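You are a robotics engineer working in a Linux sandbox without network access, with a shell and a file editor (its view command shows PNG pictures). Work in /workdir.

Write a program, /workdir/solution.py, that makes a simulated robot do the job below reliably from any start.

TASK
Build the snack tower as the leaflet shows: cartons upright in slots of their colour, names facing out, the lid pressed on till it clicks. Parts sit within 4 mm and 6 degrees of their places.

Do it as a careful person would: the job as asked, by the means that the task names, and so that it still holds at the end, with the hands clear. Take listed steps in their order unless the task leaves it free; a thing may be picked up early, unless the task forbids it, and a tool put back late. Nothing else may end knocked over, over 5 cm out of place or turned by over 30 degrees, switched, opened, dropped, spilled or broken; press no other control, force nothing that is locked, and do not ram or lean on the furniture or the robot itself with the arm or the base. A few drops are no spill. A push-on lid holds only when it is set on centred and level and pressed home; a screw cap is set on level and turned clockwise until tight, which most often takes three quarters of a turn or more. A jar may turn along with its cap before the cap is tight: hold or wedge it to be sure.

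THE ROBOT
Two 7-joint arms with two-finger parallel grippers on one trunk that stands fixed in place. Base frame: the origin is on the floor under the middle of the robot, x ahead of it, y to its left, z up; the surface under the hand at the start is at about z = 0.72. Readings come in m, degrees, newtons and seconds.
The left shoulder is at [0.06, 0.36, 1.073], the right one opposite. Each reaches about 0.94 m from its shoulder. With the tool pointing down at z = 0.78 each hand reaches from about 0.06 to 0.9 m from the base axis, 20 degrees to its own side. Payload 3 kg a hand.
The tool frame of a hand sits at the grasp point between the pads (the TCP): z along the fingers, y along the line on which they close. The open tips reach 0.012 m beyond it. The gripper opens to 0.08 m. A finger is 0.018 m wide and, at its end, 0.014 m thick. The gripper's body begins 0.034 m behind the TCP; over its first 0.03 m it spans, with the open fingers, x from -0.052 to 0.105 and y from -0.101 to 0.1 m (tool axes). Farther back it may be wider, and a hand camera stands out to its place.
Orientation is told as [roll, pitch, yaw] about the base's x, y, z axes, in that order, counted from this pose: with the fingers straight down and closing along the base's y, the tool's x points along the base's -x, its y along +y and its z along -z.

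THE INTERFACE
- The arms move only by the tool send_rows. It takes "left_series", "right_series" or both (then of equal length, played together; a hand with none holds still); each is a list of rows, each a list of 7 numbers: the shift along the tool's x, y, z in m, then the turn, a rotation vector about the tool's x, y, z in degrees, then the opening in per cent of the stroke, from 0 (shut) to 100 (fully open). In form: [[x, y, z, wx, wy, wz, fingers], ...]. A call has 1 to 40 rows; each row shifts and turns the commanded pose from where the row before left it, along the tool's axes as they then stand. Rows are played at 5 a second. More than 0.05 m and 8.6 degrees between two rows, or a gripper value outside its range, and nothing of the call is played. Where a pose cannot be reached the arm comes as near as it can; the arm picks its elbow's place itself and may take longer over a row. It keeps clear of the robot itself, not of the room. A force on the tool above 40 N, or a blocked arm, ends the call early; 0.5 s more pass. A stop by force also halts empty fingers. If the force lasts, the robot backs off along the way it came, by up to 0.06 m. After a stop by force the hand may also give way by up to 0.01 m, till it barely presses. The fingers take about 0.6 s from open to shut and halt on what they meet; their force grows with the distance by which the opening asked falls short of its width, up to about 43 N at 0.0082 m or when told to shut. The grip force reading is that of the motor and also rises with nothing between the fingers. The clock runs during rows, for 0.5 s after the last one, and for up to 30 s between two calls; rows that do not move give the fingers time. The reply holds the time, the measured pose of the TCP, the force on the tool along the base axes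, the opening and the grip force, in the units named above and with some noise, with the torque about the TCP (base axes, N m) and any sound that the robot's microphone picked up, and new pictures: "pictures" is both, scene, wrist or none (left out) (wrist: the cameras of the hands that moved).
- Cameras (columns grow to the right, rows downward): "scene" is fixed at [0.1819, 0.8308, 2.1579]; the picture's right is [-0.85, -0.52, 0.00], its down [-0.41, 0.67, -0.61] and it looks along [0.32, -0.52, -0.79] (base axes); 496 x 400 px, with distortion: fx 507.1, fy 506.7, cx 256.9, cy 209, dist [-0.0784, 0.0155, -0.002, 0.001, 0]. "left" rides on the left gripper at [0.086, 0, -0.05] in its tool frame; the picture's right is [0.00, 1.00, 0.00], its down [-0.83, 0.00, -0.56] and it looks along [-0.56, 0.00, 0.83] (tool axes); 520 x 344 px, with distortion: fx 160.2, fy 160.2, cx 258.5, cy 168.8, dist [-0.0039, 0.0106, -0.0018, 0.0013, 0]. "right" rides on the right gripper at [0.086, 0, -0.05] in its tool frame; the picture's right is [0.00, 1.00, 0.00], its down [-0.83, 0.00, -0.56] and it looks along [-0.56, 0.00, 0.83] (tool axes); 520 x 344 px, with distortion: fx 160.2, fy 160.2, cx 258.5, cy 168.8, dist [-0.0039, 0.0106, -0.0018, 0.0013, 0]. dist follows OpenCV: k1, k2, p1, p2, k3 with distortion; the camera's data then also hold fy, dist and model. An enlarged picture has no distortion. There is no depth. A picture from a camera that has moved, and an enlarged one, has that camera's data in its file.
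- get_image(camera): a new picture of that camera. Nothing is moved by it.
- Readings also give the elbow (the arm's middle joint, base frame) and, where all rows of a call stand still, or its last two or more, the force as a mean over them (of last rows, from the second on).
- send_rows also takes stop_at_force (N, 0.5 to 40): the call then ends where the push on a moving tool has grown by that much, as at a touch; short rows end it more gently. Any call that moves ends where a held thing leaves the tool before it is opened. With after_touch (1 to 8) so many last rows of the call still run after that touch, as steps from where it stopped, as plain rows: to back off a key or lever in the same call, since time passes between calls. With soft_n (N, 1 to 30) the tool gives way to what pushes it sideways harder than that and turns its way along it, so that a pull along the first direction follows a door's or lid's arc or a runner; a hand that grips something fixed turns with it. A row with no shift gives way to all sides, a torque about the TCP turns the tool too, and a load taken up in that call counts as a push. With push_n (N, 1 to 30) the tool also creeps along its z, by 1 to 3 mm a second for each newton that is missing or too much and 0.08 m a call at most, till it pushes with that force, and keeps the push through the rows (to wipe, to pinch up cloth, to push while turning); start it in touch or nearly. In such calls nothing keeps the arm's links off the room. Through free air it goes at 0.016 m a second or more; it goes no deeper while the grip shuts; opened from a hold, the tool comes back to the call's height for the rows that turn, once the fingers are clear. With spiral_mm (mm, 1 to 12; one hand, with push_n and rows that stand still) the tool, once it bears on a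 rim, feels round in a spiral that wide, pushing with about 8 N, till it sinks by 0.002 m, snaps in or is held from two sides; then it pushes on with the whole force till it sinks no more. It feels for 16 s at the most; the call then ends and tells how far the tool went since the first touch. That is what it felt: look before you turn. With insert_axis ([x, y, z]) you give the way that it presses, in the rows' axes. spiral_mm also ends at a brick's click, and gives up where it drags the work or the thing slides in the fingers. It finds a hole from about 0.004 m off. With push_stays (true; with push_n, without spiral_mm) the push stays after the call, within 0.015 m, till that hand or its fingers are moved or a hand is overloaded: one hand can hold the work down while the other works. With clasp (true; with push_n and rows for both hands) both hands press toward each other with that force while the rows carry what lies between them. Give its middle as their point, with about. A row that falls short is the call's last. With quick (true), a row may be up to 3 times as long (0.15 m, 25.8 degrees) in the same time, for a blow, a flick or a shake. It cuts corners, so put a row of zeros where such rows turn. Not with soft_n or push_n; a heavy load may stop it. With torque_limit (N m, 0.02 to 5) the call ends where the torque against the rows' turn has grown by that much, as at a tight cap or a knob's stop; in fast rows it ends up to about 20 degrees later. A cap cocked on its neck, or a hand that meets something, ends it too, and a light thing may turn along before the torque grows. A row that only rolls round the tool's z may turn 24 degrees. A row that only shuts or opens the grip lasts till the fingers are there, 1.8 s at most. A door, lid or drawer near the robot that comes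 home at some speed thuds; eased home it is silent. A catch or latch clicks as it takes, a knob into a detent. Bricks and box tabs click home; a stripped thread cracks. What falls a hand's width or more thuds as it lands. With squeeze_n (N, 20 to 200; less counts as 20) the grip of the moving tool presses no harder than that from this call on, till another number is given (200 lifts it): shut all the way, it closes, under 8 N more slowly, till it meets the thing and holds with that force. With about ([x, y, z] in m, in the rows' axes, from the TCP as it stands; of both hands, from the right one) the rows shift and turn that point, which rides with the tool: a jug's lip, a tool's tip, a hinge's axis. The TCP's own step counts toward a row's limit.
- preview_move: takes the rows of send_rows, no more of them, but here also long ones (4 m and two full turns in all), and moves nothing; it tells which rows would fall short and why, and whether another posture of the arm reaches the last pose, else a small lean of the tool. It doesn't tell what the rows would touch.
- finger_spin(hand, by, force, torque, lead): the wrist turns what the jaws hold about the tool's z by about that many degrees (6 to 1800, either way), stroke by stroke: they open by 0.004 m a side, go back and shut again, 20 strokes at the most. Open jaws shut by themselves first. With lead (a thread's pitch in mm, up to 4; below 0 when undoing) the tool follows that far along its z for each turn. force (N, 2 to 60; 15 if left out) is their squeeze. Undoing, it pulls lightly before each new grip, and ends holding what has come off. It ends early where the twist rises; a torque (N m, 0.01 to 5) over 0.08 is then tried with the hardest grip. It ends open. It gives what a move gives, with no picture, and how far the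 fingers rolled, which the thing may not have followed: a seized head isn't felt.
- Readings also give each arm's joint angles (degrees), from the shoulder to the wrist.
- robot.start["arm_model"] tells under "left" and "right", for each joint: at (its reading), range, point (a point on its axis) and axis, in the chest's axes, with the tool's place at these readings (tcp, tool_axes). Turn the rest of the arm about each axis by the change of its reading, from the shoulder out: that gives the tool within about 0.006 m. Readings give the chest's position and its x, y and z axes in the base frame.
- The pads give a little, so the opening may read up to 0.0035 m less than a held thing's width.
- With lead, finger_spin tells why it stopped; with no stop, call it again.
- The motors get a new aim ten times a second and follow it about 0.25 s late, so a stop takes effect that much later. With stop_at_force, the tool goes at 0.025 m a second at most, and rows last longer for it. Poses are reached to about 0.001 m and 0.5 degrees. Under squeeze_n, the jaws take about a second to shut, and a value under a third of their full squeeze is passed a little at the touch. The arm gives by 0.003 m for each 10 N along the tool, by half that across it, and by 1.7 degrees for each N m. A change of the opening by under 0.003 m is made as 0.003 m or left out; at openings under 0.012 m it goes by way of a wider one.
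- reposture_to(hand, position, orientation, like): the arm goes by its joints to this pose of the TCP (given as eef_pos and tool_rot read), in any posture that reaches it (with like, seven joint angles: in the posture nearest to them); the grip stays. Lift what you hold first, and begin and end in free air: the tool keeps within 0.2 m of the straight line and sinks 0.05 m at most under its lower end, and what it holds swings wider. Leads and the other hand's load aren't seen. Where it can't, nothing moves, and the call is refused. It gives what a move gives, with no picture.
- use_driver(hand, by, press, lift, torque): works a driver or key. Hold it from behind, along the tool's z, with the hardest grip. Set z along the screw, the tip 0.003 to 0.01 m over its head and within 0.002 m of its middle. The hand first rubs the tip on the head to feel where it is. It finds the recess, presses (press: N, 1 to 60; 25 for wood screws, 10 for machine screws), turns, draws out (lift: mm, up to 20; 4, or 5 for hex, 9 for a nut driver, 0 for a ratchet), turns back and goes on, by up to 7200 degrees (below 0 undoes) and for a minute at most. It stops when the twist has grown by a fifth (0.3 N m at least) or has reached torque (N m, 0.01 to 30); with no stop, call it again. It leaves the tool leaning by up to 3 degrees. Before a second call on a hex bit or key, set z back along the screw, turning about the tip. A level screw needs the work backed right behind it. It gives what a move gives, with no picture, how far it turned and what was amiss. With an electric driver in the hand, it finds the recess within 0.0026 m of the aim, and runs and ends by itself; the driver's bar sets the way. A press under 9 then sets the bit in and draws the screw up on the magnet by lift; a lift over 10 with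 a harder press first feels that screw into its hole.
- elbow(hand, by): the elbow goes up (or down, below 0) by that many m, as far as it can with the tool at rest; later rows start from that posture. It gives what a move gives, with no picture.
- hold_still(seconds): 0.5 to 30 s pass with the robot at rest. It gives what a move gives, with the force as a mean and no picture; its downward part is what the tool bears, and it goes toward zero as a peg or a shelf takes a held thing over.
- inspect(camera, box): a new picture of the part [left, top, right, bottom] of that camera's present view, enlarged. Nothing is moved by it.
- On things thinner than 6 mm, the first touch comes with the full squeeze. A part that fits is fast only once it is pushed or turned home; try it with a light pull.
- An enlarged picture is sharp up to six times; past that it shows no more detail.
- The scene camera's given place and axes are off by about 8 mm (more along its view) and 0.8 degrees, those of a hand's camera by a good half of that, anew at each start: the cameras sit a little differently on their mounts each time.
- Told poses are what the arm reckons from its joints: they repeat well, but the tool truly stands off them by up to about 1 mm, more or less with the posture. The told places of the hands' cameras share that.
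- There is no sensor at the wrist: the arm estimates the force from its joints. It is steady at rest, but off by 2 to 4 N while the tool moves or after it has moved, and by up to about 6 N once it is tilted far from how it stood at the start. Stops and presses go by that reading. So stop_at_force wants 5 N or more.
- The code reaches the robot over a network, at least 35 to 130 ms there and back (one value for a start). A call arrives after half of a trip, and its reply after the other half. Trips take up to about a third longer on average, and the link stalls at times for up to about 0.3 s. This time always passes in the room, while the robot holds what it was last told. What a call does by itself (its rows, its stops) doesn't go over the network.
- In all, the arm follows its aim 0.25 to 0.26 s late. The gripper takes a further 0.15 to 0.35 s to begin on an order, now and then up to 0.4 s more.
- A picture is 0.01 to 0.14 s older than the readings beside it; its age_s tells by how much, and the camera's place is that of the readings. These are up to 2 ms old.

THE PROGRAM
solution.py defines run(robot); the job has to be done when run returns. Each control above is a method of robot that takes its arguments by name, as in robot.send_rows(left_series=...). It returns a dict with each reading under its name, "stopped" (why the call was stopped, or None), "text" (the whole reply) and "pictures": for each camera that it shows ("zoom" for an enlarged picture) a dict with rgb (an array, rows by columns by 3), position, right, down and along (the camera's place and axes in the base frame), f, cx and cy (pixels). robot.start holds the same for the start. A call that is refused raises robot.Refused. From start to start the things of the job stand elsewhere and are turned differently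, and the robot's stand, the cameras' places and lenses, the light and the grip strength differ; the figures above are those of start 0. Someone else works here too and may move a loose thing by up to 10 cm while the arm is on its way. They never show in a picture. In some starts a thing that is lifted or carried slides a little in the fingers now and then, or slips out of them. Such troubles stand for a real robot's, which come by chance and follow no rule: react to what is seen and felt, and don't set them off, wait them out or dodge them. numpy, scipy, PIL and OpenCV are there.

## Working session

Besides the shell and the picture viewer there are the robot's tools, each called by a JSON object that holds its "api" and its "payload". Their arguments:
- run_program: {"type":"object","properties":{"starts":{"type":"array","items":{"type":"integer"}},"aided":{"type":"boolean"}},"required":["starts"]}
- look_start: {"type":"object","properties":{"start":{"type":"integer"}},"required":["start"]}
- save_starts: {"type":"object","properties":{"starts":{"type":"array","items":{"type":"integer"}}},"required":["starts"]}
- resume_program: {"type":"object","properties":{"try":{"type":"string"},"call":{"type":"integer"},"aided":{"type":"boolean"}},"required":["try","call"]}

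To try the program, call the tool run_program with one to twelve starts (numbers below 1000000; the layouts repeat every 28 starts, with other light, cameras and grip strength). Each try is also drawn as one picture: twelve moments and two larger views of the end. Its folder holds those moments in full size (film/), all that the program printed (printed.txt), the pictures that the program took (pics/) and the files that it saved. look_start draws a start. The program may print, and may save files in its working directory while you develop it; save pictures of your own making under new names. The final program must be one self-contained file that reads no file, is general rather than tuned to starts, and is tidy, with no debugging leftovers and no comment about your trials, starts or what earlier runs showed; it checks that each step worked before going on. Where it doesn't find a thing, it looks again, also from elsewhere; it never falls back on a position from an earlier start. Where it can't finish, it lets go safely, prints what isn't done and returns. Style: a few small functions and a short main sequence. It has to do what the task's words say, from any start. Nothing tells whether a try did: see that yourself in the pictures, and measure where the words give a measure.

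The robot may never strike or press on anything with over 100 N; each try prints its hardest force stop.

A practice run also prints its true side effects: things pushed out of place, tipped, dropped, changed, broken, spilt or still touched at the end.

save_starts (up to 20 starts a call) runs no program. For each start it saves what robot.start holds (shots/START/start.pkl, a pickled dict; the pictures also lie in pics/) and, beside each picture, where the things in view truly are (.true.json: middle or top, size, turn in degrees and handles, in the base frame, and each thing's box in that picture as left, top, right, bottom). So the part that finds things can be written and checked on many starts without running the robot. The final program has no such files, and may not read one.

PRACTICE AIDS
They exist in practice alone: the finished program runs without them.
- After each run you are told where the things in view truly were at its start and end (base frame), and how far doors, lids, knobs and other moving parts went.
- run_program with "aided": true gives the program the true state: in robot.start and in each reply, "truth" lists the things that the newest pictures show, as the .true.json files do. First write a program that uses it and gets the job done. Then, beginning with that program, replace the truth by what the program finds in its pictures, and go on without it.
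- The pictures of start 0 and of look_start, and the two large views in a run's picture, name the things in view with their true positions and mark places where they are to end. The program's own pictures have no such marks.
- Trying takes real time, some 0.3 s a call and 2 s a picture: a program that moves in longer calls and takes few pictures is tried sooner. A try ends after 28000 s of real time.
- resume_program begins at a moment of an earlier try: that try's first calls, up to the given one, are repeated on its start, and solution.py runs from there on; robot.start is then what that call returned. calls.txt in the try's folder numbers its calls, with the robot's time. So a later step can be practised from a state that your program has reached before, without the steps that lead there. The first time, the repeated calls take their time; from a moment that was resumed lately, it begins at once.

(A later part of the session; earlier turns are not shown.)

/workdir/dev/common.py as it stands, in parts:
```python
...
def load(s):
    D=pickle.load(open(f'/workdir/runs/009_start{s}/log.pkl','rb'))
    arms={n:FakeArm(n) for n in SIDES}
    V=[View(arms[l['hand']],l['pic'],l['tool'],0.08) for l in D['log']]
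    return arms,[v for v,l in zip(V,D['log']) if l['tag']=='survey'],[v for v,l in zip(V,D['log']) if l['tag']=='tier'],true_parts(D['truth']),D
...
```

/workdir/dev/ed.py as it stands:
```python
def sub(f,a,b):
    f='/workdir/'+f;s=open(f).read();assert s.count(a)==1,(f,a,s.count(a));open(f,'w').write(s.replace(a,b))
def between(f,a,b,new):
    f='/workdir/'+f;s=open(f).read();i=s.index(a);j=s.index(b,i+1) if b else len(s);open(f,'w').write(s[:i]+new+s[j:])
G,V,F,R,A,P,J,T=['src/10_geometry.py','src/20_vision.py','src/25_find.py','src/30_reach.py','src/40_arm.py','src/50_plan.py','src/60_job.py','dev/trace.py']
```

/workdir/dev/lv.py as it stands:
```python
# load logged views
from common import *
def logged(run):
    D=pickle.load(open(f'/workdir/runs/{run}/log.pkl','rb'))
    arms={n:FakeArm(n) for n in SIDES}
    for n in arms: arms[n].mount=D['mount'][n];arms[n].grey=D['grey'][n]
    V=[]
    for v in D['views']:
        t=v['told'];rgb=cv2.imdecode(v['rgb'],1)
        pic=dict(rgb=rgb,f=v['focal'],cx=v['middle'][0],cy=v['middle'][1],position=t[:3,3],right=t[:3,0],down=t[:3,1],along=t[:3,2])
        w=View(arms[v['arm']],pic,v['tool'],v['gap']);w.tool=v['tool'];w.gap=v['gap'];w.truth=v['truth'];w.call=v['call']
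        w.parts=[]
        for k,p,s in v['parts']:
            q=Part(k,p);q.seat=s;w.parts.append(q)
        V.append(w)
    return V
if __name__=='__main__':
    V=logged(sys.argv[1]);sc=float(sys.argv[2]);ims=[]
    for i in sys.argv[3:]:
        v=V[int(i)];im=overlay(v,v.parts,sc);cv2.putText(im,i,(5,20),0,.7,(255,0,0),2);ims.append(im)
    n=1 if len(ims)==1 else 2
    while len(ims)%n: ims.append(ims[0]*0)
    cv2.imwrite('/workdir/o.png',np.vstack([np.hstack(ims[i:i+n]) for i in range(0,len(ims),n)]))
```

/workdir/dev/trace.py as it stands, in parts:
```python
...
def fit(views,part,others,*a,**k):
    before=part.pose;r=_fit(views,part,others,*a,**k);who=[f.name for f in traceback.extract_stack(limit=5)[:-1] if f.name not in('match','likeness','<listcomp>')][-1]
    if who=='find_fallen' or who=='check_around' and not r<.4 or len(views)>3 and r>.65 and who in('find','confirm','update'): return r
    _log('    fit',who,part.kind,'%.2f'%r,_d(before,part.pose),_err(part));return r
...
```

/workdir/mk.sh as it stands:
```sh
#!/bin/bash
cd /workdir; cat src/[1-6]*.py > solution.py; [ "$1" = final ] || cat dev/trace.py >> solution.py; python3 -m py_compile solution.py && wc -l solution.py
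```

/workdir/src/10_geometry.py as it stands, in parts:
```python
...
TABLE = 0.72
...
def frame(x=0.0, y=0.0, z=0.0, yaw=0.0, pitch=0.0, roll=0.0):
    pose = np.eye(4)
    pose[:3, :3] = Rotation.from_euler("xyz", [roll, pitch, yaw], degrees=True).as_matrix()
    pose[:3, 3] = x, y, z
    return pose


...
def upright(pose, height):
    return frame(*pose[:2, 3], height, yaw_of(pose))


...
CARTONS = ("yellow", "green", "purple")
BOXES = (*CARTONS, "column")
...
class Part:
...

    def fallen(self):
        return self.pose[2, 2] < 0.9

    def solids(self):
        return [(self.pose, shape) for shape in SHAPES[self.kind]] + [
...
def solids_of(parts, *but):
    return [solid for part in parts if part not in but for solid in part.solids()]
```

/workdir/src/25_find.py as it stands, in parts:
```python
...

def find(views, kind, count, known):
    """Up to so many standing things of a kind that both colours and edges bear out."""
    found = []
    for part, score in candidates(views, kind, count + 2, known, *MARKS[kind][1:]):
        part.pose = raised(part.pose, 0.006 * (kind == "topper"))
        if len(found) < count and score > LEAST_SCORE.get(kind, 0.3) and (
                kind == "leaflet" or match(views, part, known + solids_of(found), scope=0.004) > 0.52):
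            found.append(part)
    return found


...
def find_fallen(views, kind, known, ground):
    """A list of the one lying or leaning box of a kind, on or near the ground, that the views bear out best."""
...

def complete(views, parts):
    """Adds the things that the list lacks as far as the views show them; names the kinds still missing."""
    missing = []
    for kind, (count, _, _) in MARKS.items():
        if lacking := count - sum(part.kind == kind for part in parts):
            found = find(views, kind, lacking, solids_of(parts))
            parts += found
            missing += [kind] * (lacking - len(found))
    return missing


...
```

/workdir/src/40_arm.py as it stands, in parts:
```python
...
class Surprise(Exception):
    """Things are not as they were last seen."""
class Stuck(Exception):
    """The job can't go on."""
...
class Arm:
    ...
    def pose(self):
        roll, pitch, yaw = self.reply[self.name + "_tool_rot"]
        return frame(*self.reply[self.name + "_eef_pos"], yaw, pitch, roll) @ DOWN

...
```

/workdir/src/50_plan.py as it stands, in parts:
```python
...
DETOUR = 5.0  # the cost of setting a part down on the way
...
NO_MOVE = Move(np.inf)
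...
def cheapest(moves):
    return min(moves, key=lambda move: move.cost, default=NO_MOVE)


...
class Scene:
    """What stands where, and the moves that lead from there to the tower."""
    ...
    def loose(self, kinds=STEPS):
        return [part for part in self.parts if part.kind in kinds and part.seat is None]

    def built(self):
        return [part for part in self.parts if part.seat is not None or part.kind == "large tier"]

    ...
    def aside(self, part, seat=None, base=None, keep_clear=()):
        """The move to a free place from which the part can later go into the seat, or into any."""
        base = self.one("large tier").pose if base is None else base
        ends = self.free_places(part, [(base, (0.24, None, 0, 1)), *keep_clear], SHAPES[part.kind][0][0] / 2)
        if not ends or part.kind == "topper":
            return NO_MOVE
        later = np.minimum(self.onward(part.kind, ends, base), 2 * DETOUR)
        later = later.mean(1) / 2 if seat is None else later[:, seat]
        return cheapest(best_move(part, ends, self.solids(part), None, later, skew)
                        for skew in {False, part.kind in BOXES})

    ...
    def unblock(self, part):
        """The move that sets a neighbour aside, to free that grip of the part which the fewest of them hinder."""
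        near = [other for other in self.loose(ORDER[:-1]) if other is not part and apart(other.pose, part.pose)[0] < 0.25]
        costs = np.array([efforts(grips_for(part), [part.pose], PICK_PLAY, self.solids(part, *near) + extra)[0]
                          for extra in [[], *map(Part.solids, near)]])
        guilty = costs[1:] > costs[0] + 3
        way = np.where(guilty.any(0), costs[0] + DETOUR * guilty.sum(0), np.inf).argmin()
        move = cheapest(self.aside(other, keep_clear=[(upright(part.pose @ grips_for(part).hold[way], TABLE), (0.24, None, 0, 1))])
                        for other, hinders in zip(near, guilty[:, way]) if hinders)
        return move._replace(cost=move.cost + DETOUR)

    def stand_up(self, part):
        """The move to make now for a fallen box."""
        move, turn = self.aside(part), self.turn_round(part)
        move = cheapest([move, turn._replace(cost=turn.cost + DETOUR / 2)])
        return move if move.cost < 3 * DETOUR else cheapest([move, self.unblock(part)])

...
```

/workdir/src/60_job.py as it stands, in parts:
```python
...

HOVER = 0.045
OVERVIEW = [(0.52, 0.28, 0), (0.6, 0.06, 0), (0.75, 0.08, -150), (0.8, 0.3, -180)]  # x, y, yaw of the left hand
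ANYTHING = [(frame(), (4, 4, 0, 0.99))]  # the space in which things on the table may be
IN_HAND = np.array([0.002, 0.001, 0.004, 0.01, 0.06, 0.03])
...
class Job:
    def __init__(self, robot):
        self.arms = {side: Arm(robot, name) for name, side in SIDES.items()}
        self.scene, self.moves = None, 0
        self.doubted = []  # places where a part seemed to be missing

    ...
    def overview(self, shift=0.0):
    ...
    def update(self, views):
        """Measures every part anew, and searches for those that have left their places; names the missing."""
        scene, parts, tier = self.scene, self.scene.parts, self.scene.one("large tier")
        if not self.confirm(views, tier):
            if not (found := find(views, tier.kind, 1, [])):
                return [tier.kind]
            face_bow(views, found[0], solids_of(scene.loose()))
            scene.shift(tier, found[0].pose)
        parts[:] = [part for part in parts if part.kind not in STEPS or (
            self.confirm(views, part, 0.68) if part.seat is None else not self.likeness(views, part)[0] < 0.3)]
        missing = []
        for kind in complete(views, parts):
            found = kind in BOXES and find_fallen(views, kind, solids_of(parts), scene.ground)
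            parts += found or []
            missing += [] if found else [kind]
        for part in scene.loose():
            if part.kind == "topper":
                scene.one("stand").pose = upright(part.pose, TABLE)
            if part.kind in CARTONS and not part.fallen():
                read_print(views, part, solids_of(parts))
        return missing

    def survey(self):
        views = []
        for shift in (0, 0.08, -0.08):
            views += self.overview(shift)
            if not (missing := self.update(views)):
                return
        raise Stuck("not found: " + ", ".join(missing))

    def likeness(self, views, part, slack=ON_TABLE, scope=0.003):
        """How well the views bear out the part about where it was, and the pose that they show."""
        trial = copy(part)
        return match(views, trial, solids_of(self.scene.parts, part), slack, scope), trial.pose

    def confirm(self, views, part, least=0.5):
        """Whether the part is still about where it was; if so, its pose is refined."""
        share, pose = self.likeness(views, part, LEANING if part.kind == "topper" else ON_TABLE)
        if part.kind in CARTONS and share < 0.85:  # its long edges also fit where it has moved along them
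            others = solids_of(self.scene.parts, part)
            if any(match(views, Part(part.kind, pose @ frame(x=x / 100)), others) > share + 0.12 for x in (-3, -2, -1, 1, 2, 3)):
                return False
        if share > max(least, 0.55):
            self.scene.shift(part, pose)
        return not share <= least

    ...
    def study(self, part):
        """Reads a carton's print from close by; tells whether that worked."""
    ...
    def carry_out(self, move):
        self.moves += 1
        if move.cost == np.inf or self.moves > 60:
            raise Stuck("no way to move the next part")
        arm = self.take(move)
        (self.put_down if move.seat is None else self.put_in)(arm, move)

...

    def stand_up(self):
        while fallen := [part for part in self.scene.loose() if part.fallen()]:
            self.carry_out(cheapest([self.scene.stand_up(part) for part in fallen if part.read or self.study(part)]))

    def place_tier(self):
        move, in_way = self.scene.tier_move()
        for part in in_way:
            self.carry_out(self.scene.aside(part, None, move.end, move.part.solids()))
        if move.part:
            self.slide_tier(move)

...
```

View /workdir/o.png

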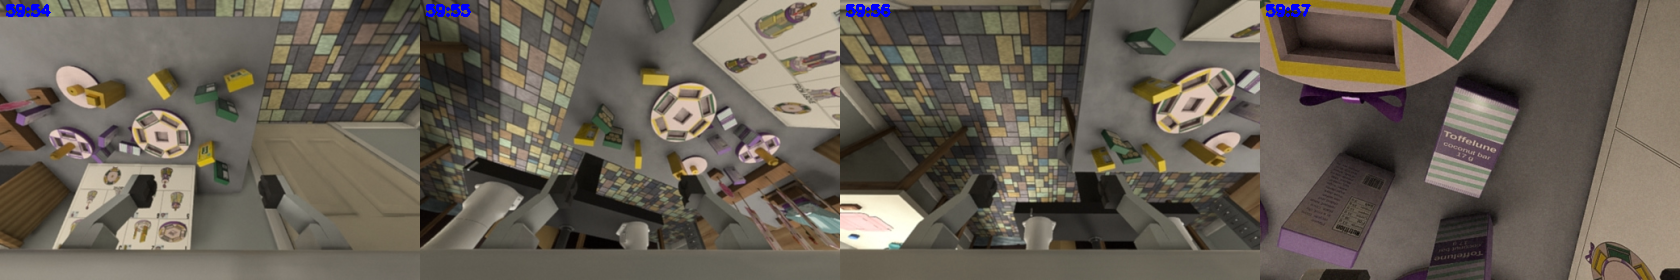

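```bash
cd /workdir/dev && python3 - <<'E'
from ed import *
sub(F,'def find(views, kind, count, known):','def find(views, kind, count, known, least=0.52):')
sub(F,'scope=0.004) > 0.52):','scope=0.004) > least):')
sub(F,'def complete(views, parts):','def complete(views, parts, least=0.52):')
sub(F,'find(views, kind, lacking, solids_of(parts))','find(views, kind, lacking, solids_of(parts), least)')
between(P,'        way = np.where(guilty.any(0)','        return move._replace(cost=move.cost + DETOUR)','''        room = [(upright(part.pose @ frame(z=0.04), TABLE), (0.24, None, 0, 1))]
        moves = [self.aside(other, keep_clear=room) if hinders.any() else NO_MOVE for other, hinders in zip(near, guilty)]
        prices = DETOUR + np.minimum([move.cost for move in moves], 6 * DETOUR)
        way = np.where(guilty.any(0), costs[0] + prices @ guilty, np.inf).argmin()
        move = cheapest(move for move, hinders in zip(moves, guilty[:, way]) if hinders)
''')
sub(P,'to free that grip of the part which the fewest of them hinder','for that grip of the part which is easiest to free')
sub(P,'if not ends or part.kind == "topper":','if not ends or part.kind == "topper" or part.fallen() and not part.read:')
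sub(J,'self.confirm(views, part, 0.68) if','self.confirm(views, part, SURE) if')
sub(J,'HOVER = 0.045\n','HOVER = 0.045\nSURE = 0.68  # a box whose outline shows less well in a survey may be lying or leaning\n')
between(J,'        missing = []\n        for kind in complete(views, parts):','        for part in scene.loose():','''        for kind in complete(views, parts, SURE):
            parts += find_fallen(views, kind, solids_of(parts), scene.ground) if kind in BOXES else []
        missing = complete(views, parts)
''')
between(J,'    def survey(self):','    def likeness(','''    def survey(self):
        """Looks from more and more places till all parts are found, or fallen ones that may hide the rest."""
        views = []
        for shift in (0, 0.08, -0.08):
            views += self.overview(shift)
            self.missing = self.update(views)
            if not self.missing or self.scene.fallen() and "topper" not in self.missing:
                return
        raise Stuck("not found: " + ", ".join(self.missing))

''')
sub(J,'self.scene, self.moves = None, 0','self.scene, self.missing, self.moves = None, [], 0')
between(J,'    def stand_up(self):','    def place_tier(','''    def stand_up(self):
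        while fallen := self.scene.fallen():
            for part in fallen:
                if not part.read:
                    self.study(part)
            self.carry_out(cheapest(map(self.scene.stand_up, fallen)))
        if self.missing:
            raise Surprise("still missing: " + ", ".join(self.missing))

''')
sub(P,'    def built(self):','''    def fallen(self):
        return [part for part in self.parts if part.fallen()]

    def built(self):''')
sub(J,'if part.kind in CARTONS and share < 0.85:','if part.kind in CARTONS and not part.fallen() and share < 0.85:')
sub(T,"if who=='find_fallen' or","if who in('find_fallen','<genexpr>') or")
E
cat t_standup.py; cat > t_x.py <<'E'
from common import *
g,P=pickle.load(open('/tmp/032_start59.pkl','rb'));sc=Scene([Part(*p) for p in P]);sc.ground=g
p=sc.fallen()[0];p.pose=p.pose@frame(z=.07,pitch=180);p.read=True
for i in range(7):
    t=time.time();m=sc.stand_up(p)
    if not m.part: break
    print(m.part.kind,m.part is p,m.cost,m.end[:3,3].round(3),'%.0fs'%(time.time()-t));m.part.pose=m.end
    if not p.fallen(): break
E
python3 t_x.py
```

```text
from lv import *
rng=np.random.default_rng(int(sys.argv[1]));R=[]
for run in sys.argv[2:]:
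    V=logged(run);scenes=[v.parts for v in V if v.parts];g=Scene(scenes[0]).ground
    for n in range(7):
        parts=[copy(p) for p in scenes[rng.integers(len(scenes)*4//5)]];sc=Scene(parts);sc.ground=g
        if any(p.seat is None and p.pose[2,3]>TABLE+.01 for p in sc.loose(ORDER[:-1])):
            q=next(p for p in sc.loose(ORDER[:-1]) if p.pose[2,3]>TABLE+.01);q.pose=next(p for s in scenes[::-1] for p,o in zip(s,parts) if o is q and abs(p.pose[2,3]-TABLE)<1e-3 and p.kind==q.kind).pose
        k=next(k for k in STEPS if sc.open_seats(k))
        if k not in BOXES: continue
        p=sc.next_move(k).part
        if p.kind not in BOXES: continue
        home=p.pose[:2,3].copy()
        for _ in range(50):
            turn,_,top=rests(p.kind)[int(rng.random()<.3)]
            p.pose=laid(p.kind,frame(*(home+rng.normal(0,.035,2)),TABLE,rng.uniform(0,360)),turn+180*rng.integers(2),top)
            if distance(apply(p.pose,outline(p)[0][:,0]),solids_of(parts,p)).min()>.001: break
        t=time.time();s='%s n%d %s %d %s top %4.0f:'%(run[9:],len(sc.built()),p.kind,turn,p.pose[:2,3].round(2),np.degrees(np.arctan2(p.pose[1,2],p.pose[0,2])))
        for i in range(7):
            m=sc.stand_up(p)
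            if m.cost==np.inf: s+=' FAIL';break
            m.part.pose=m.end;s+=' %s%s/%.0f/%.1f'%('' if m.part is p else m.part.kind[0]+'-','lay' if m.part.fallen() else 'up',np.degrees(np.arccos(-m.grip.hold[2,2])),m.cost)
            if not p.fallen(): break
        else: s+=' LOOP'
        print(s,'%.0fs'%(time.time()-t))
purple False 5.475526476796795 [0.705 0.075 0.72 ] 1s
purple False 5.67943804014018 [ 0.69 -0.36  0.72] 1s
purple True 13.091535355481493 [ 0.84  -0.287  0.728] 0s
purple True 6.02817730760515 [ 0.75  -0.285  0.72 ] 0s
```

```bash
cd /workdir/dev; export OMP_NUM_THREADS=1; sed -i 's/        t=time.time();s=/        p.read=True;t=time.time();s=/; s/if m.cost==np.inf: s+=. FAIL.;break/if m.cost==np.inf: s+=" FAIL alone %d"%np.isfinite(efforts(grips_for(p),[p.pose],PICK_PLAY,sc.solids(*sc.loose(ORDER[:-1])))).sum();R.append((g,[(q.kind,q.pose,q.seat) for q in parts]));break/' t_standup.py; echo "pickle.dump(R,open('/tmp/fails%s.pkl'%sys.argv[1],'wb'))" >> t_standup.py; python3 t_standup.py 1 025_start28 025_start30 025_start31 025_start33 025_start34 025_start36 031_start57 031_start58 > /tmp/a 2>&1 & python3 t_standup.py 2 025_start37 025_start38 025_start39 025_start40 025_start41 031_start63 021_start35 > /tmp/b 2>&1; wait; cat /tmp/a /tmp/b | wc -l; grep -h "FAIL\|LOOP\|Error" /tmp/a /tmp/b
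```

```text
96
28 n10 purple 0 [ 0.63 -0.33] top  -80: FAIL alone 0 2s
57 n10 purple 0 [ 0.65 -0.1 ] top  134: FAIL alone 0 1s
57 n7 column 90 [0.95 0.16] top -120: FAIL alone 0 1s
37 n12 purple 0 [ 0.66 -0.27] top -140: FAIL alone 0 2s
40 n7 column 0 [0.69 0.12] top    3: FAIL alone 0 2s
```

```bash
cd /workdir; ./mk.sh; rm -rf src_v3; cp -r src src_v3; df -h . | tail -1
```

```text
1513 solution.py
/dev/vda        252G  3.0G   79G   4% /
```

{"api": "run_program", "payload": {"starts": [84,85,86,87,88,89,90,91,92,93,94,95], "aided": true}}

```text
start 84: the program ran to its end; ended at 628 s after 345 calls; force stops 0; side effects: none; picture: runs/033_start84/film.png
truly, at the start (base frame, m): large round tier middle [0.796, -0.07, 0.731], turned -90.0 degrees; yellow wafer carton middle [0.611, -0.099, 0.764], turned -27.0 degrees; green cracker carton middle [0.803, 0.101, 0.764], turned 75.0 degrees; yellow wafer carton middle [0.573, 0.053, 0.764], turned 17.0 degrees; green cracker carton middle [0.697, 0.152, 0.764], turned -85.0 degrees; yellow wafer carton middle [0.58, 0.126, 0.764], turned 138.0 degrees; green cracker carton middle [0.889, 0.108, 0.764], turned 76.0 degrees; gold square column middle [0.624, -0.012, 0.771], turned 75.0 degrees; small round tier middle [0.835, -0.293, 0.762], turned -76.0 degrees; purple sweet carton middle [0.598, 0.221, 0.755], turned 129.0 degrees; purple sweet carton middle [0.614, -0.374, 0.755], turned -19.0 degrees; purple sweet carton middle [0.57, -0.237, 0.755], turned -124.0 degrees; purple sweet carton middle [0.724, -0.35, 0.755], turned 150.0 degrees; pink thank-you topper middle [0.676, -0.345, 0.78], turned -90.0 degrees; round lid with gold knob middle [0.684, -0.234, 0.738], turned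 -94.0 degrees; banknote on a skewer middle [0.652, -0.5, 0.849], turned -90.0 degrees
truly, at the end (base frame, m): large round tier middle [0.753, -0.088, 0.731], turned -107.0 degrees; yellow wafer carton middle [0.698, -0.072, 0.77], turned -107.0 degrees; green cracker carton middle [0.746, -0.028, 0.77], turned -167.0 degrees; yellow wafer carton middle [0.775, -0.154, 0.77], turned 13.0 degrees; green cracker carton middle [0.712, -0.135, 0.77], turned -47.0 degrees; yellow wafer carton middle [0.808, -0.046, 0.77], turned 133.0 degrees; green cracker carton middle [0.824, -0.11, 0.77], turned 73.0 degrees; gold square column middle [0.761, -0.091, 0.777], turned -107.0 degrees; small round tier middle [0.761, -0.09, 0.858], turned 163.0 degrees; purple sweet carton middle [0.772, -0.053, 0.857], turned 164.0 degrees; purple sweet carton middle [0.723, -0.079, 0.857], turned -107.0 degrees; purple sweet carton middle [0.799, -0.101, 0.857], turned 73.0 degrees; purple sweet carton middle [0.749, -0.128, 0.857], turned -16.0 degrees; pink thank-you topper middle [0.761, -0.091, 0.96], turned -108.0 degrees; round lid with gold knob middle [0.761, -0.09, 0.912], turned 159.0 degrees; banknote on a skewer middle [0.592, -0.545, 0.849], turned -90.0 degrees
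The tower is built.
real 677s cpu 26s views 88

start 85: the program ran to its end; ended at 595 s after 323 calls; force stops 0; side effects: none; picture: runs/033_start85/film.png
truly, at the start (base frame, m): large round tier middle [0.796, -0.02, 0.731], turned -90.0 degrees; yellow wafer carton middle [0.667, 0.19, 0.764], turned 92.0 degrees; green cracker carton middle [0.838, 0.264, 0.764], turned -73.0 degrees; yellow wafer carton middle [0.784, 0.207, 0.764], turned -120.0 degrees; green cracker carton middle [0.737, 0.131, 0.764], turned 174.0 degrees; yellow wafer carton middle [0.719, 0.256, 0.764], turned -145.0 degrees; green cracker carton middle [0.601, 0.002, 0.764], turned -66.0 degrees; gold square column middle [0.897, 0.136, 0.771], turned 105.0 degrees; small round tier middle [0.827, -0.317, 0.762], turned -85.0 degrees; purple sweet carton middle [0.673, -0.389, 0.755], turned 166.0 degrees; purple sweet carton middle [0.732, -0.174, 0.755], turned 62.0 degrees; purple sweet carton middle [0.647, -0.084, 0.755], turned -34.0 degrees; purple sweet carton middle [0.599, -0.348, 0.755], turned -70.0 degrees; pink thank-you topper middle [0.676, -0.296, 0.78], turned -90.0 degrees; round lid with gold knob middle [0.629, -0.177, 0.738], turned -89.0 degrees; banknote on a skewer middle [0.652, -0.45, 0.849], turned -90.0 degrees
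truly, at the end (base frame, m): large round tier middle [0.725, 0.003, 0.731], turned -127.0 degrees; yellow wafer carton middle [0.724, -0.066, 0.77], turned -7.0 degrees; green cracker carton middle [0.74, 0.062, 0.77], turned 173.0 degrees; yellow wafer carton middle [0.792, 0.023, 0.77], turned 113.0 degrees; green cracker carton middle [0.671, -0.027, 0.77], turned -67.0 degrees; yellow wafer carton middle [0.68, 0.038, 0.77], turned -127.0 degrees; green cracker carton middle [0.784, -0.041, 0.77], turned 53.0 degrees; gold square column middle [0.732, -0.001, 0.777], turned -37.0 degrees; small round tier middle [0.732, -0.001, 0.858], turned 142.0 degrees; purple sweet carton middle [0.755, 0.03, 0.857], turned 142.0 degrees; purple sweet carton middle [0.708, -0.032, 0.857], turned -38.0 degrees; purple sweet carton middle [0.701, 0.023, 0.857], turned -128.0 degrees; purple sweet carton middle [0.762, -0.025, 0.857], turned 52.0 degrees; pink thank-you topper middle [0.731, -0.002, 0.96], turned -129.0 degrees; round lid with gold knob middle [0.732, -0.001, 0.912], turned 143.0 degrees; banknote on a skewer middle [0.592, -0.495, 0.849], turned -90.0 degrees
The tower is built.
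real 668s cpu 28s views 81

start 86: the program ran to its end; ended at 570 s after 297 calls; force stops 0; side effects: none; picture: runs/033_start86/film.png
truly, at the start (base frame, m): large round tier middle [0.746, 0.08, 0.731], turned -90.0 degrees; yellow wafer carton middle [0.691, 0.209, 0.764], turned -2.0 degrees; green cracker carton middle [0.53, 0.341, 0.764], turned 26.0 degrees; yellow wafer carton middle [0.607, 0.223, 0.764], turned -1.0 degrees; green cracker carton middle [0.572, 0.167, 0.764], turned 21.0 degrees; yellow wafer carton middle [0.784, 0.317, 0.764], turned 124.0 degrees; green cracker carton middle [0.627, 0.307, 0.764], turned -132.0 degrees; gold square column middle [0.828, 0.235, 0.771], turned -19.0 degrees; small round tier middle [0.77, -0.149, 0.762], turned -10.0 degrees; purple sweet carton middle [0.553, 0.022, 0.755], turned 14.0 degrees; purple sweet carton middle [0.789, -0.051, 0.755], turned 172.0 degrees; purple sweet carton middle [0.509, 0.1, 0.755], turned -175.0 degrees; purple sweet carton middle [0.611, -0.276, 0.755], turned -110.0 degrees; pink thank-you topper middle [0.626, -0.195, 0.78], turned -90.0 degrees; round lid with gold knob middle [0.597, -0.077, 0.738], turned -90.0 degrees; banknote on a skewer middle [0.602, -0.35, 0.849], turned -90.0 degrees
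truly, at the end (base frame, m): large round tier middle [0.746, 0.08, 0.731], turned -90.0 degrees; yellow wafer carton middle [0.788, 0.138, 0.77], turned 150.0 degrees; green cracker carton middle [0.821, 0.081, 0.77], turned 90.0 degrees; yellow wafer carton middle [0.69, 0.08, 0.77], turned -90.0 degrees; green cracker carton middle [0.721, 0.023, 0.77], turned -30.0 degrees; yellow wafer carton middle [0.788, 0.024, 0.77], turned 30.0 degrees; green cracker carton middle [0.723, 0.136, 0.77], turned -151.0 degrees; gold square column middle [0.755, 0.08, 0.777], turned -180.0 degrees; small round tier middle [0.755, 0.08, 0.858], turned -91.0 degrees; purple sweet carton middle [0.754, 0.041, 0.857], turned -1.0 degrees; purple sweet carton middle [0.716, 0.08, 0.857], turned -91.0 degrees; purple sweet carton middle [0.755, 0.119, 0.857], turned 179.0 degrees; purple sweet carton middle [0.794, 0.08, 0.857], turned 90.0 degrees; pink thank-you topper middle [0.755, 0.08, 0.96], turned -89.0 degrees; round lid with gold knob middle [0.755, 0.08, 0.912], turned -143.0 degrees; banknote on a skewer middle [0.542, -0.395, 0.849], turned -90.0 degrees
The tower is built.
real 633s cpu 22s views 75

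start 87: the program ran to its end; ended at 1437 s after 836 calls; force stops 0; side effects: st cracker1 broken; st cracker2 broken; st cracker3 broken; picture: runs/033_start87/film.png
truly, at the start (base frame, m): large round tier middle [0.755, -0.103, 0.731], turned -3.0 degrees; yellow wafer carton middle [0.577, 0.124, 0.764], turned -70.0 degrees; green cracker carton middle [0.649, 0.103, 0.764], turned 68.0 degrees; yellow wafer carton middle [0.802, 0.049, 0.764], turned -63.0 degrees; green cracker carton middle [0.583, 0.05, 0.764], turned 101.0 degrees; yellow wafer carton middle [0.599, -0.109, 0.764], turned 38.0 degrees; green cracker carton middle [0.894, 0.102, 0.764], turned 62.0 degrees; gold square column middle [0.609, -0.19, 0.771], turned -107.0 degrees; small round tier middle [0.79, -0.41, 0.762], turned 165.0 degrees; purple sweet carton middle [0.807, -0.241, 0.755], turned -22.0 degrees; purple sweet carton middle [0.741, -0.253, 0.755], turned -25.0 degrees; purple sweet carton middle [0.669, -0.428, 0.755], turned -46.0 degrees; purple sweet carton middle [0.809, -0.298, 0.755], turned -166.0 degrees; pink thank-you topper middle [0.626, -0.395, 0.78], turned -90.0 degrees; round lid with gold knob middle [0.607, -0.288, 0.738], turned -90.0 degrees; banknote on a skewer middle [0.602, -0.55, 0.849], turned -90.0 degrees
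truly, at the end (base frame, m): large round tier middle [0.755, -0.103, 0.731], turned -3.0 degrees; yellow wafer carton middle [0.7, -0.059, 0.77], turned -123.0 degrees; green cracker carton middle [0.76, -0.028, 0.77], turned 177.0 degrees; yellow wafer carton middle [0.814, -0.064, 0.77], turned 117.0 degrees; green cracker carton middle [0.697, -0.124, 0.77], turned -63.0 degrees; yellow wafer carton middle [0.753, -0.16, 0.77], turned -3.0 degrees; green cracker carton middle [0.824, 0.106, 0.764], turned 0.0 degrees; gold square column middle [0.609, -0.19, 0.771], turned -107.0 degrees; small round tier middle [0.79, -0.41, 0.762], turned 165.0 degrees; purple sweet carton middle [0.807, -0.241, 0.755], turned -22.0 degrees; purple sweet carton middle [0.741, -0.253, 0.755], turned -25.0 degrees; purple sweet carton middle [0.669, -0.428, 0.755], turned -46.0 degrees; purple sweet carton middle [0.809, -0.298, 0.755], turned -166.0 degrees; pink thank-you topper middle [0.626, -0.395, 0.78], turned -90.0 degrees; round lid with gold knob middle [0.607, -0.288, 0.738], turned -90.0 degrees; banknote on a skewer middle [0.542, -0.595, 0.849], turned -90.0 degrees
Looking again: the green is not where it was
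Looking again: the green is not where it was set down
Looking again: the green is not where it was set down
Looking again: the green is not where it was set down
Looking again: the green is not where it was set down
Looking again: the green is not where it was set down
Looking again: the green is not where it was set down
Looking again: the green is not where it was set down
Looking again: the green is not where it was set down
Looking again: the green is not where it was set down
Stopped: too much went wrong
Not in place: green, column, small tier, purple, lid, topper
real 1399s cpu 114s views 226

start 88: the program ran to its end; ended at 670 s after 371 calls; force stops 0; side effects: none; picture: runs/033_start88/film.png
truly, at the start (base frame, m): large round tier middle [0.708, -0.035, 0.731], turned -91.0 degrees; yellow wafer carton middle [0.602, 0.165, 0.764], turned 45.0 degrees; green cracker carton middle [0.481, -0.162, 0.764], turned -50.0 degrees; yellow wafer carton middle [0.491, 0.225, 0.764], turned 22.0 degrees; green cracker carton middle [0.587, 0.091, 0.764], turned 175.0 degrees; yellow wafer carton middle [0.478, 0.121, 0.764], turned 83.0 degrees; green cracker carton middle [0.759, 0.113, 0.764], turned 47.0 degrees; gold square column middle [0.561, 0.019, 0.771], turned 69.0 degrees; small round tier middle [0.728, -0.294, 0.762], turned -70.0 degrees; purple sweet carton middle [0.487, -0.087, 0.755], turned 100.0 degrees; purple sweet carton middle [0.669, -0.426, 0.755], turned -13.0 degrees; purple sweet carton middle [0.48, -0.325, 0.755], turned -119.0 degrees; purple sweet carton middle [0.614, -0.299, 0.755], turned -76.0 degrees; pink thank-you topper middle [0.576, -0.345, 0.78], turned -90.0 degrees; round lid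 with gold knob middle [0.578, -0.205, 0.738], turned -91.0 degrees; banknote on a skewer middle [0.552, -0.5, 0.849], turned -90.0 degrees
truly, at the end (base frame, m): large round tier middle [0.708, -0.036, 0.731], turned -91.0 degrees; yellow wafer carton middle [0.751, 0.019, 0.77], turned 149.0 degrees; green cracker carton middle [0.683, -0.092, 0.77], turned -31.0 degrees; yellow wafer carton middle [0.652, -0.035, 0.77], turned -91.0 degrees; green cracker carton middle [0.782, -0.038, 0.77], turned 88.0 degrees; yellow wafer carton middle [0.749, -0.093, 0.77], turned 29.0 degrees; green cracker carton middle [0.686, 0.021, 0.77], turned -151.0 degrees; gold square column middle [0.717, -0.036, 0.777], turned 89.0 degrees; small round tier middle [0.718, -0.037, 0.858], turned 179.0 degrees; purple sweet carton middle [0.679, -0.036, 0.857], turned -91.0 degrees; purple sweet carton middle [0.757, -0.037, 0.857], turned 88.0 degrees; purple sweet carton middle [0.717, -0.076, 0.857], turned -2.0 degrees; pink thank-you topper middle [0.718, -0.037, 0.96], turned -91.0 degrees; round lid with gold knob middle [0.718, -0.037, 0.912], turned 175.0 degrees; banknote on a skewer middle [0.492, -0.545, 0.849], turned -90.0 degrees; banknote on a skewer middle [0.552, -0.5, 0.849], turned -90.0 degrees
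Looking again: the green did not go in
The tower is built.
real 711s cpu 25s views 95

start 89: the program ran to its end; ended at 613 s after 313 calls; force stops 0; side effects: none; picture: runs/033_start89/film.png
truly, at the start (base frame, m): large round tier middle [0.696, -0.02, 0.731], turned -90.0 degrees; yellow wafer carton middle [0.531, 0.183, 0.764], turned -41.0 degrees; green cracker carton middle [0.47, 0.0, 0.764], turned 50.0 degrees; yellow wafer carton middle [0.778, 0.108, 0.764], turned -11.0 degrees; green cracker carton middle [0.737, 0.217, 0.764], turned -141.0 degrees; yellow wafer carton middle [0.494, 0.072, 0.764], turned 127.0 degrees; green cracker carton middle [0.555, -0.014, 0.764], turned -36.0 degrees; gold square column middle [0.667, 0.22, 0.771], turned 81.0 degrees; small round tier middle [0.699, -0.27, 0.762], turned -101.0 degrees; purple sweet carton middle [0.606, 0.11, 0.755], turned -43.0 degrees; purple sweet carton middle [0.746, -0.162, 0.755], turned 155.0 degrees; purple sweet carton middle [0.517, -0.263, 0.755], turned 8.0 degrees; purple sweet carton middle [0.519, -0.38, 0.755], turned 22.0 degrees; pink thank-you topper middle [0.576, -0.295, 0.78], turned -90.0 degrees; round lid with gold knob middle [0.519, -0.135, 0.738], turned 2.0 degrees; banknote on a skewer middle [0.552, -0.45, 0.849], turned -90.0 degrees
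truly, at the end (base frame, m): large round tier middle [0.696, -0.02, 0.731], turned -90.0 degrees; yellow wafer carton middle [0.738, 0.037, 0.77], turned 150.0 degrees; green cracker carton middle [0.672, -0.076, 0.77], turned -29.0 degrees; yellow wafer carton middle [0.64, -0.019, 0.77], turned -90.0 degrees; green cracker carton middle [0.673, 0.037, 0.77], turned -150.0 degrees; yellow wafer carton middle [0.737, -0.076, 0.77], turned 30.0 degrees; green cracker carton middle [0.77, -0.02, 0.77], turned 92.0 degrees; gold square column middle [0.705, -0.02, 0.777], turned 90.0 degrees; small round tier middle [0.705, -0.02, 0.858], turned 90.0 degrees; purple sweet carton middle [0.705, -0.059, 0.857], turned 0.0 degrees; purple sweet carton middle [0.744, -0.02, 0.857], turned 90.0 degrees; purple sweet carton middle [0.666, -0.02, 0.857], turned -90.0 degrees; pink thank-you topper middle [0.705, -0.022, 0.96], turned -90.0 degrees; round lid with gold knob middle [0.705, -0.02, 0.912], turned -45.0 degrees; banknote on a skewer middle [0.492, -0.495, 0.849], turned -90.0 degrees; banknote on a skewer middle [0.552, -0.45, 0.849], turned -90.0 degrees
The tower is built.
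real 652s cpu 23s views 78

start 90: the program ran to its end; ended at 561 s after 295 calls; force stops 0; side effects: none; picture: runs/033_start90/film.png
truly, at the start (base frame, m): large round tier middle [0.776, -0.003, 0.731], turned 90.0 degrees; yellow wafer carton middle [0.571, -0.143, 0.764], turned -21.0 degrees; green cracker carton middle [0.54, -0.218, 0.764], turned -86.0 degrees; yellow wafer carton middle [0.624, 0.007, 0.764], turned -142.0 degrees; green cracker carton middle [0.589, 0.16, 0.764], turned 72.0 degrees; yellow wafer carton middle [0.801, 0.171, 0.764], turned -26.0 degrees; green cracker carton middle [0.776, -0.154, 0.764], turned -157.0 degrees; gold square column middle [0.604, -0.062, 0.771], turned -96.0 degrees; small round tier middle [0.909, -0.419, 0.762], turned -165.0 degrees; purple sweet carton middle [0.715, -0.438, 0.755], turned 39.0 degrees; purple sweet carton middle [0.684, -0.158, 0.755], turned 106.0 degrees; purple sweet carton middle [0.623, -0.483, 0.755], turned 1.0 degrees; purple sweet carton middle [0.803, -0.247, 0.755], turned -133.0 degrees; pink thank-you topper middle [0.676, -0.395, 0.78], turned -90.0 degrees; round lid with gold knob middle [0.639, -0.265, 0.738], turned -102.0 degrees; banknote on a skewer middle [0.652, -0.55, 0.849], turned -90.0 degrees
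truly, at the end (base frame, m): large round tier middle [0.75, -0.043, 0.731], turned 91.0 degrees; yellow wafer carton middle [0.806, -0.043, 0.77], turned 91.0 degrees; green cracker carton middle [0.677, -0.043, 0.77], turned -89.0 degrees; yellow wafer carton middle [0.71, -0.1, 0.77], turned -29.0 degrees; green cracker carton middle [0.773, 0.013, 0.77], turned 151.0 degrees; yellow wafer carton middle [0.709, 0.013, 0.77], turned -149.0 degrees; green cracker carton middle [0.774, -0.099, 0.77], turned 30.0 degrees; gold square column middle [0.741, -0.043, 0.777], turned -89.0 degrees; small round tier middle [0.741, -0.042, 0.858], turned -180.0 degrees; purple sweet carton middle [0.78, -0.042, 0.857], turned 91.0 degrees; purple sweet carton middle [0.741, -0.081, 0.857], turned 0.0 degrees; purple sweet carton middle [0.702, -0.043, 0.857], turned -89.0 degrees; purple sweet carton middle [0.741, -0.003, 0.857], turned -180.0 degrees; pink thank-you topper middle [0.74, -0.043, 0.96], turned 91.0 degrees; round lid with gold knob middle [0.741, -0.042, 0.912], turned -11.0 degrees; banknote on a skewer middle [0.592, -0.595, 0.849], turned -90.0 degrees
The tower is built.
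real 613s cpu 22s views 74

start 91: the program ran to its end; ended at 543 s after 286 calls; force stops 0; side effects: none; picture: runs/033_start91/film.png
truly, at the start (base frame, m): large round tier middle [0.696, -0.07, 0.731], turned -90.0 degrees; yellow wafer carton middle [0.654, 0.176, 0.764], turned 108.0 degrees; green cracker carton middle [0.606, 0.17, 0.764], turned -89.0 degrees; yellow wafer carton middle [0.517, 0.083, 0.764], turned -135.0 degrees; green cracker carton middle [0.605, 0.061, 0.764], turned 164.0 degrees; yellow wafer carton middle [0.759, 0.167, 0.764], turned -33.0 degrees; green cracker carton middle [0.743, 0.066, 0.764], turned 30.0 degrees; gold square column middle [0.514, -0.002, 0.771], turned -21.0 degrees; small round tier middle [0.76, -0.4, 0.762], turned 95.0 degrees; purple sweet carton middle [0.466, -0.104, 0.755], turned -10.0 degrees; purple sweet carton middle [0.548, -0.096, 0.755], turned -7.0 degrees; purple sweet carton middle [0.475, -0.162, 0.755], turned 105.0 degrees; purple sweet carton middle [0.478, -0.359, 0.755], turned -90.0 degrees; pink thank-you topper middle [0.576, -0.346, 0.78], turned -90.0 degrees; round lid with gold knob middle [0.574, -0.226, 0.738], turned -91.0 degrees; banknote on a skewer middle [0.552, -0.5, 0.849], turned -90.0 degrees
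truly, at the end (base frame, m): large round tier middle [0.696, -0.07, 0.731], turned -90.0 degrees; yellow wafer carton middle [0.737, -0.013, 0.77], turned 150.0 degrees; green cracker carton middle [0.673, -0.127, 0.77], turned -30.0 degrees; yellow wafer carton middle [0.738, -0.126, 0.77], turned 30.0 degrees; green cracker carton middle [0.769, -0.07, 0.77], turned 90.0 degrees; yellow wafer carton middle [0.64, -0.07, 0.77], turned -89.0 degrees; green cracker carton middle [0.672, -0.013, 0.77], turned -150.0 degrees; gold square column middle [0.705, -0.07, 0.777], turned -89.0 degrees; small round tier middle [0.705, -0.07, 0.858], turned 1.0 degrees; purple sweet carton middle [0.744, -0.069, 0.857], turned 91.0 degrees; purple sweet carton middle [0.706, -0.109, 0.857], turned 2.0 degrees; purple sweet carton middle [0.704, -0.031, 0.857], turned -178.0 degrees; purple sweet carton middle [0.666, -0.07, 0.857], turned -89.0 degrees; pink thank-you topper middle [0.705, -0.069, 0.96], turned -89.0 degrees; round lid with gold knob middle [0.705, -0.07, 0.912], turned 180.0 degrees; banknote on a skewer middle [0.492, -0.545, 0.849], turned -90.0 degrees
The tower is built.
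real 596s cpu 22s views 72

start 92: the program ran to its end; ended at 593 s after 313 calls; force stops 0; side effects: none; picture: runs/033_start92/film.png
truly, at the start (base frame, m): large round tier middle [0.798, -0.102, 0.731], turned -92.0 degrees; yellow wafer carton middle [0.568, -0.304, 0.764], turned 129.0 degrees; green cracker carton middle [0.589, -0.115, 0.764], turned -40.0 degrees; yellow wafer carton middle [0.578, 0.049, 0.764], turned 115.0 degrees; green cracker carton middle [0.66, 0.049, 0.764], turned -32.0 degrees; yellow wafer carton middle [0.718, 0.168, 0.764], turned -51.0 degrees; green cracker carton middle [0.853, 0.119, 0.764], turned 106.0 degrees; gold square column middle [0.768, 0.043, 0.771], turned -136.0 degrees; small round tier middle [0.826, -0.373, 0.762], turned -90.0 degrees; purple sweet carton middle [0.578, 0.117, 0.755], turned -101.0 degrees; purple sweet carton middle [0.584, -0.38, 0.755], turned 116.0 degrees; purple sweet carton middle [0.695, -0.505, 0.755], turned -18.0 degrees; purple sweet carton middle [0.721, -0.391, 0.755], turned -161.0 degrees; pink thank-you topper middle [0.676, -0.395, 0.78], turned -90.0 degrees; round lid with gold knob middle [0.686, -0.286, 0.738], turned -99.0 degrees; banknote on a skewer middle [0.652, -0.55, 0.849], turned -90.0 degrees
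truly, at the end (base frame, m): large round tier middle [0.753, -0.103, 0.731], turned -93.0 degrees; yellow wafer carton middle [0.792, -0.162, 0.77], turned 28.0 degrees; green cracker carton middle [0.726, -0.159, 0.77], turned -33.0 degrees; yellow wafer carton middle [0.797, -0.048, 0.77], turned 147.0 degrees; green cracker carton middle [0.827, -0.107, 0.77], turned 87.0 degrees; yellow wafer carton middle [0.697, -0.101, 0.77], turned -93.0 degrees; green cracker carton middle [0.731, -0.046, 0.77], turned -153.0 degrees; gold square column middle [0.762, -0.104, 0.777], turned -3.0 degrees; small round tier middle [0.762, -0.104, 0.858], turned 178.0 degrees; purple sweet carton middle [0.723, -0.103, 0.857], turned -92.0 degrees; purple sweet carton middle [0.764, -0.065, 0.857], turned 178.0 degrees; purple sweet carton middle [0.801, -0.106, 0.857], turned 88.0 degrees; purple sweet carton middle [0.761, -0.143, 0.857], turned -3.0 degrees; pink thank-you topper middle [0.762, -0.105, 0.96], turned -92.0 degrees; round lid with gold knob middle [0.762, -0.104, 0.912], turned 165.0 degrees; banknote on a skewer middle [0.592, -0.595, 0.849], turned -90.0 degrees
The tower is built.
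real 653s cpu 32s views 80

start 93: the program ran to its end; ended at 632 s after 326 calls; force stops 0; side effects: none; picture: runs/033_start93/film.png
truly, at the start (base frame, m): large round tier middle [0.796, 0.03, 0.731], turned -90.0 degrees; yellow wafer carton middle [0.529, 0.1, 0.764], turned 72.0 degrees; green cracker carton middle [0.597, 0.172, 0.764], turned 112.0 degrees; yellow wafer carton middle [0.613, -0.036, 0.764], turned 168.0 degrees; green cracker carton middle [0.716, 0.242, 0.764], turned 154.0 degrees; yellow wafer carton middle [0.854, 0.182, 0.764], turned 132.0 degrees; green cracker carton middle [0.78, 0.307, 0.764], turned -165.0 degrees; gold square column middle [0.658, 0.037, 0.771], turned 4.0 degrees; small round tier middle [0.823, -0.242, 0.762], turned -8.0 degrees; purple sweet carton middle [0.585, 0.069, 0.755], turned 69.0 degrees; purple sweet carton middle [0.585, -0.234, 0.755], turned -30.0 degrees; purple sweet carton middle [0.546, -0.074, 0.755], turned 94.0 degrees; purple sweet carton middle [0.634, -0.319, 0.755], turned 118.0 degrees; pink thank-you topper middle [0.676, -0.246, 0.78], turned -90.0 degrees; round lid with gold knob middle [0.661, -0.13, 0.738], turned -83.0 degrees; banknote on a skewer middle [0.652, -0.4, 0.849], turned -90.0 degrees
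truly, at the end (base frame, m): large round tier middle [0.723, 0.029, 0.731], turned -90.0 degrees; yellow wafer carton middle [0.764, -0.027, 0.77], turned 30.0 degrees; green cracker carton middle [0.699, -0.028, 0.77], turned -30.0 degrees; yellow wafer carton middle [0.667, 0.029, 0.77], turned -90.0 degrees; green cracker carton middle [0.699, 0.085, 0.77], turned -150.0 degrees; yellow wafer carton middle [0.764, 0.086, 0.77], turned 150.0 degrees; green cracker carton middle [0.797, 0.029, 0.77], turned 90.0 degrees; gold square column middle [0.732, 0.029, 0.777], turned -90.0 degrees; small round tier middle [0.733, 0.029, 0.858], turned -179.0 degrees; purple sweet carton middle [0.694, 0.028, 0.857], turned -89.0 degrees; purple sweet carton middle [0.733, -0.01, 0.857], turned 1.0 degrees; purple sweet carton middle [0.772, 0.029, 0.857], turned 91.0 degrees; pink thank-you topper middle [0.733, 0.029, 0.96], turned -88.0 degrees; round lid with gold knob middle [0.733, 0.029, 0.912], turned 6.0 degrees; banknote on a skewer middle [0.592, -0.445, 0.849], turned -90.0 degrees; banknote on a skewer middle [0.652, -0.4, 0.849], turned -90.0 degrees
The tower is built.
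real 666s cpu 29s views 80

start 94: the program ran to its end; ended at 628 s after 334 calls; force stops 0; side effects: none; picture: runs/033_start94/film.png
truly, at the start (base frame, m): large round tier middle [0.752, -0.079, 0.731], turned -9.0 degrees; yellow wafer carton middle [0.587, 0.007, 0.764], turned 144.0 degrees; green cracker carton middle [0.722, 0.179, 0.764], turned -90.0 degrees; yellow wafer carton middle [0.791, 0.112, 0.764], turned -163.0 degrees; green cracker carton middle [0.516, -0.212, 0.764], turned -112.0 degrees; yellow wafer carton middle [0.58, 0.139, 0.764], turned -52.0 degrees; green cracker carton middle [0.529, -0.124, 0.764], turned 140.0 degrees; gold square column middle [0.52, -0.018, 0.771], turned 146.0 degrees; small round tier middle [0.773, -0.368, 0.762], turned -16.0 degrees; purple sweet carton middle [0.603, -0.145, 0.755], turned -1.0 degrees; purple sweet carton middle [0.598, -0.087, 0.755], turned 157.0 degrees; purple sweet carton middle [0.507, -0.292, 0.755], turned -131.0 degrees; purple sweet carton middle [0.533, -0.395, 0.755], turned -10.0 degrees; pink thank-you topper middle [0.626, -0.395, 0.78], turned -90.0 degrees; round lid with gold knob middle [0.622, -0.263, 0.738], turned -89.0 degrees; banknote on a skewer middle [0.602, -0.55, 0.849], turned -90.0 degrees
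truly, at the end (base frame, m): large round tier middle [0.752, -0.079, 0.731], turned -9.0 degrees; yellow wafer carton middle [0.743, -0.134, 0.77], turned -9.0 degrees; green cracker carton middle [0.764, -0.006, 0.77], turned 171.0 degrees; yellow wafer carton middle [0.703, -0.029, 0.77], turned -129.0 degrees; green cracker carton middle [0.692, -0.093, 0.77], turned -68.0 degrees; yellow wafer carton middle [0.814, -0.047, 0.77], turned 111.0 degrees; green cracker carton middle [0.804, -0.112, 0.77], turned 51.0 degrees; gold square column middle [0.754, -0.07, 0.777], turned 171.0 degrees; small round tier middle [0.753, -0.07, 0.858], turned -99.0 degrees; purple sweet carton middle [0.715, -0.065, 0.857], turned -99.0 degrees; purple sweet carton middle [0.792, -0.077, 0.857], turned 81.0 degrees; purple sweet carton middle [0.759, -0.032, 0.857], turned 171.0 degrees; purple sweet carton middle [0.748, -0.109, 0.857], turned -9.0 degrees; pink thank-you topper middle [0.752, -0.071, 0.96], turned -9.0 degrees; round lid with gold knob middle [0.753, -0.07, 0.912], turned -9.0 degrees; banknote on a skewer middle [0.542, -0.595, 0.849], turned -90.0 degrees
Looking again: stopped in row 4 (left hand): the held thing left the tool; the commanded pose is now the measured one
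The tower is built.
real 660s cpu 23s views 85

start 95: the program ran to its end; ended at 728 s after 380 calls; force stops 0; side effects: none; picture: runs/033_start95/film.png
truly, at the start (base frame, m): large round tier middle [0.746, 0.03, 0.731], turned -90.0 degrees; yellow wafer carton middle [0.753, -0.155, 0.764], turned 77.0 degrees; green cracker carton middle [0.586, 0.187, 0.764], turned 48.0 degrees; yellow wafer carton middle [0.533, -0.036, 0.764], turned 156.0 degrees; green cracker carton middle [0.787, 0.171, 0.764], turned 100.0 degrees; yellow wafer carton middle [0.702, 0.172, 0.764], turned 123.0 degrees; green cracker carton middle [0.659, 0.273, 0.764], turned -109.0 degrees; gold square column middle [0.8, 0.281, 0.771], turned -95.0 degrees; small round tier middle [0.736, -0.265, 0.762], turned -176.0 degrees; purple sweet carton middle [0.568, -0.277, 0.755], turned -53.0 degrees; purple sweet carton middle [0.547, 0.025, 0.755], turned 126.0 degrees; purple sweet carton middle [0.604, -0.038, 0.755], turned 81.0 degrees; purple sweet carton middle [0.577, 0.083, 0.755], turned 168.0 degrees; pink thank-you topper middle [0.626, -0.245, 0.78], turned -90.0 degrees; round lid with gold knob middle [0.649, -0.128, 0.738], turned -89.0 degrees; banknote on a skewer middle [0.602, -0.4, 0.849], turned -90.0 degrees
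truly, at the end (base frame, m): large round tier middle [0.717, 0.03, 0.731], turned -90.0 degrees; yellow wafer carton middle [0.661, 0.03, 0.77], turned -90.0 degrees; green cracker carton middle [0.791, 0.03, 0.77], turned 89.0 degrees; yellow wafer carton middle [0.758, -0.026, 0.77], turned 29.0 degrees; green cracker carton middle [0.693, 0.086, 0.77], turned -150.0 degrees; yellow wafer carton middle [0.759, 0.086, 0.77], turned 150.0 degrees; green cracker carton middle [0.693, -0.026, 0.77], turned -29.0 degrees; gold square column middle [0.726, 0.03, 0.777], turned 91.0 degrees; small round tier middle [0.726, 0.03, 0.858], turned -89.0 degrees; purple sweet carton middle [0.687, 0.029, 0.857], turned -89.0 degrees; purple sweet carton middle [0.727, -0.009, 0.857], turned 1.0 degrees; purple sweet carton middle [0.766, 0.03, 0.857], turned 91.0 degrees; purple sweet carton middle [0.726, 0.069, 0.857], turned -179.0 degrees; pink thank-you topper middle [0.726, 0.031, 0.96], turned -89.0 degrees; round lid with gold knob middle [0.726, 0.03, 0.912], turned 42.0 degrees; banknote on a skewer middle [0.542, -0.445, 0.849], turned -90.0 degrees
Looking again: stopped in row 4 (left hand): the held thing left the tool; the commanded pose is now the measured one
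Looking again: the small tier is not where it was
The tower is built.
real 727s cpu 31s views 100
```

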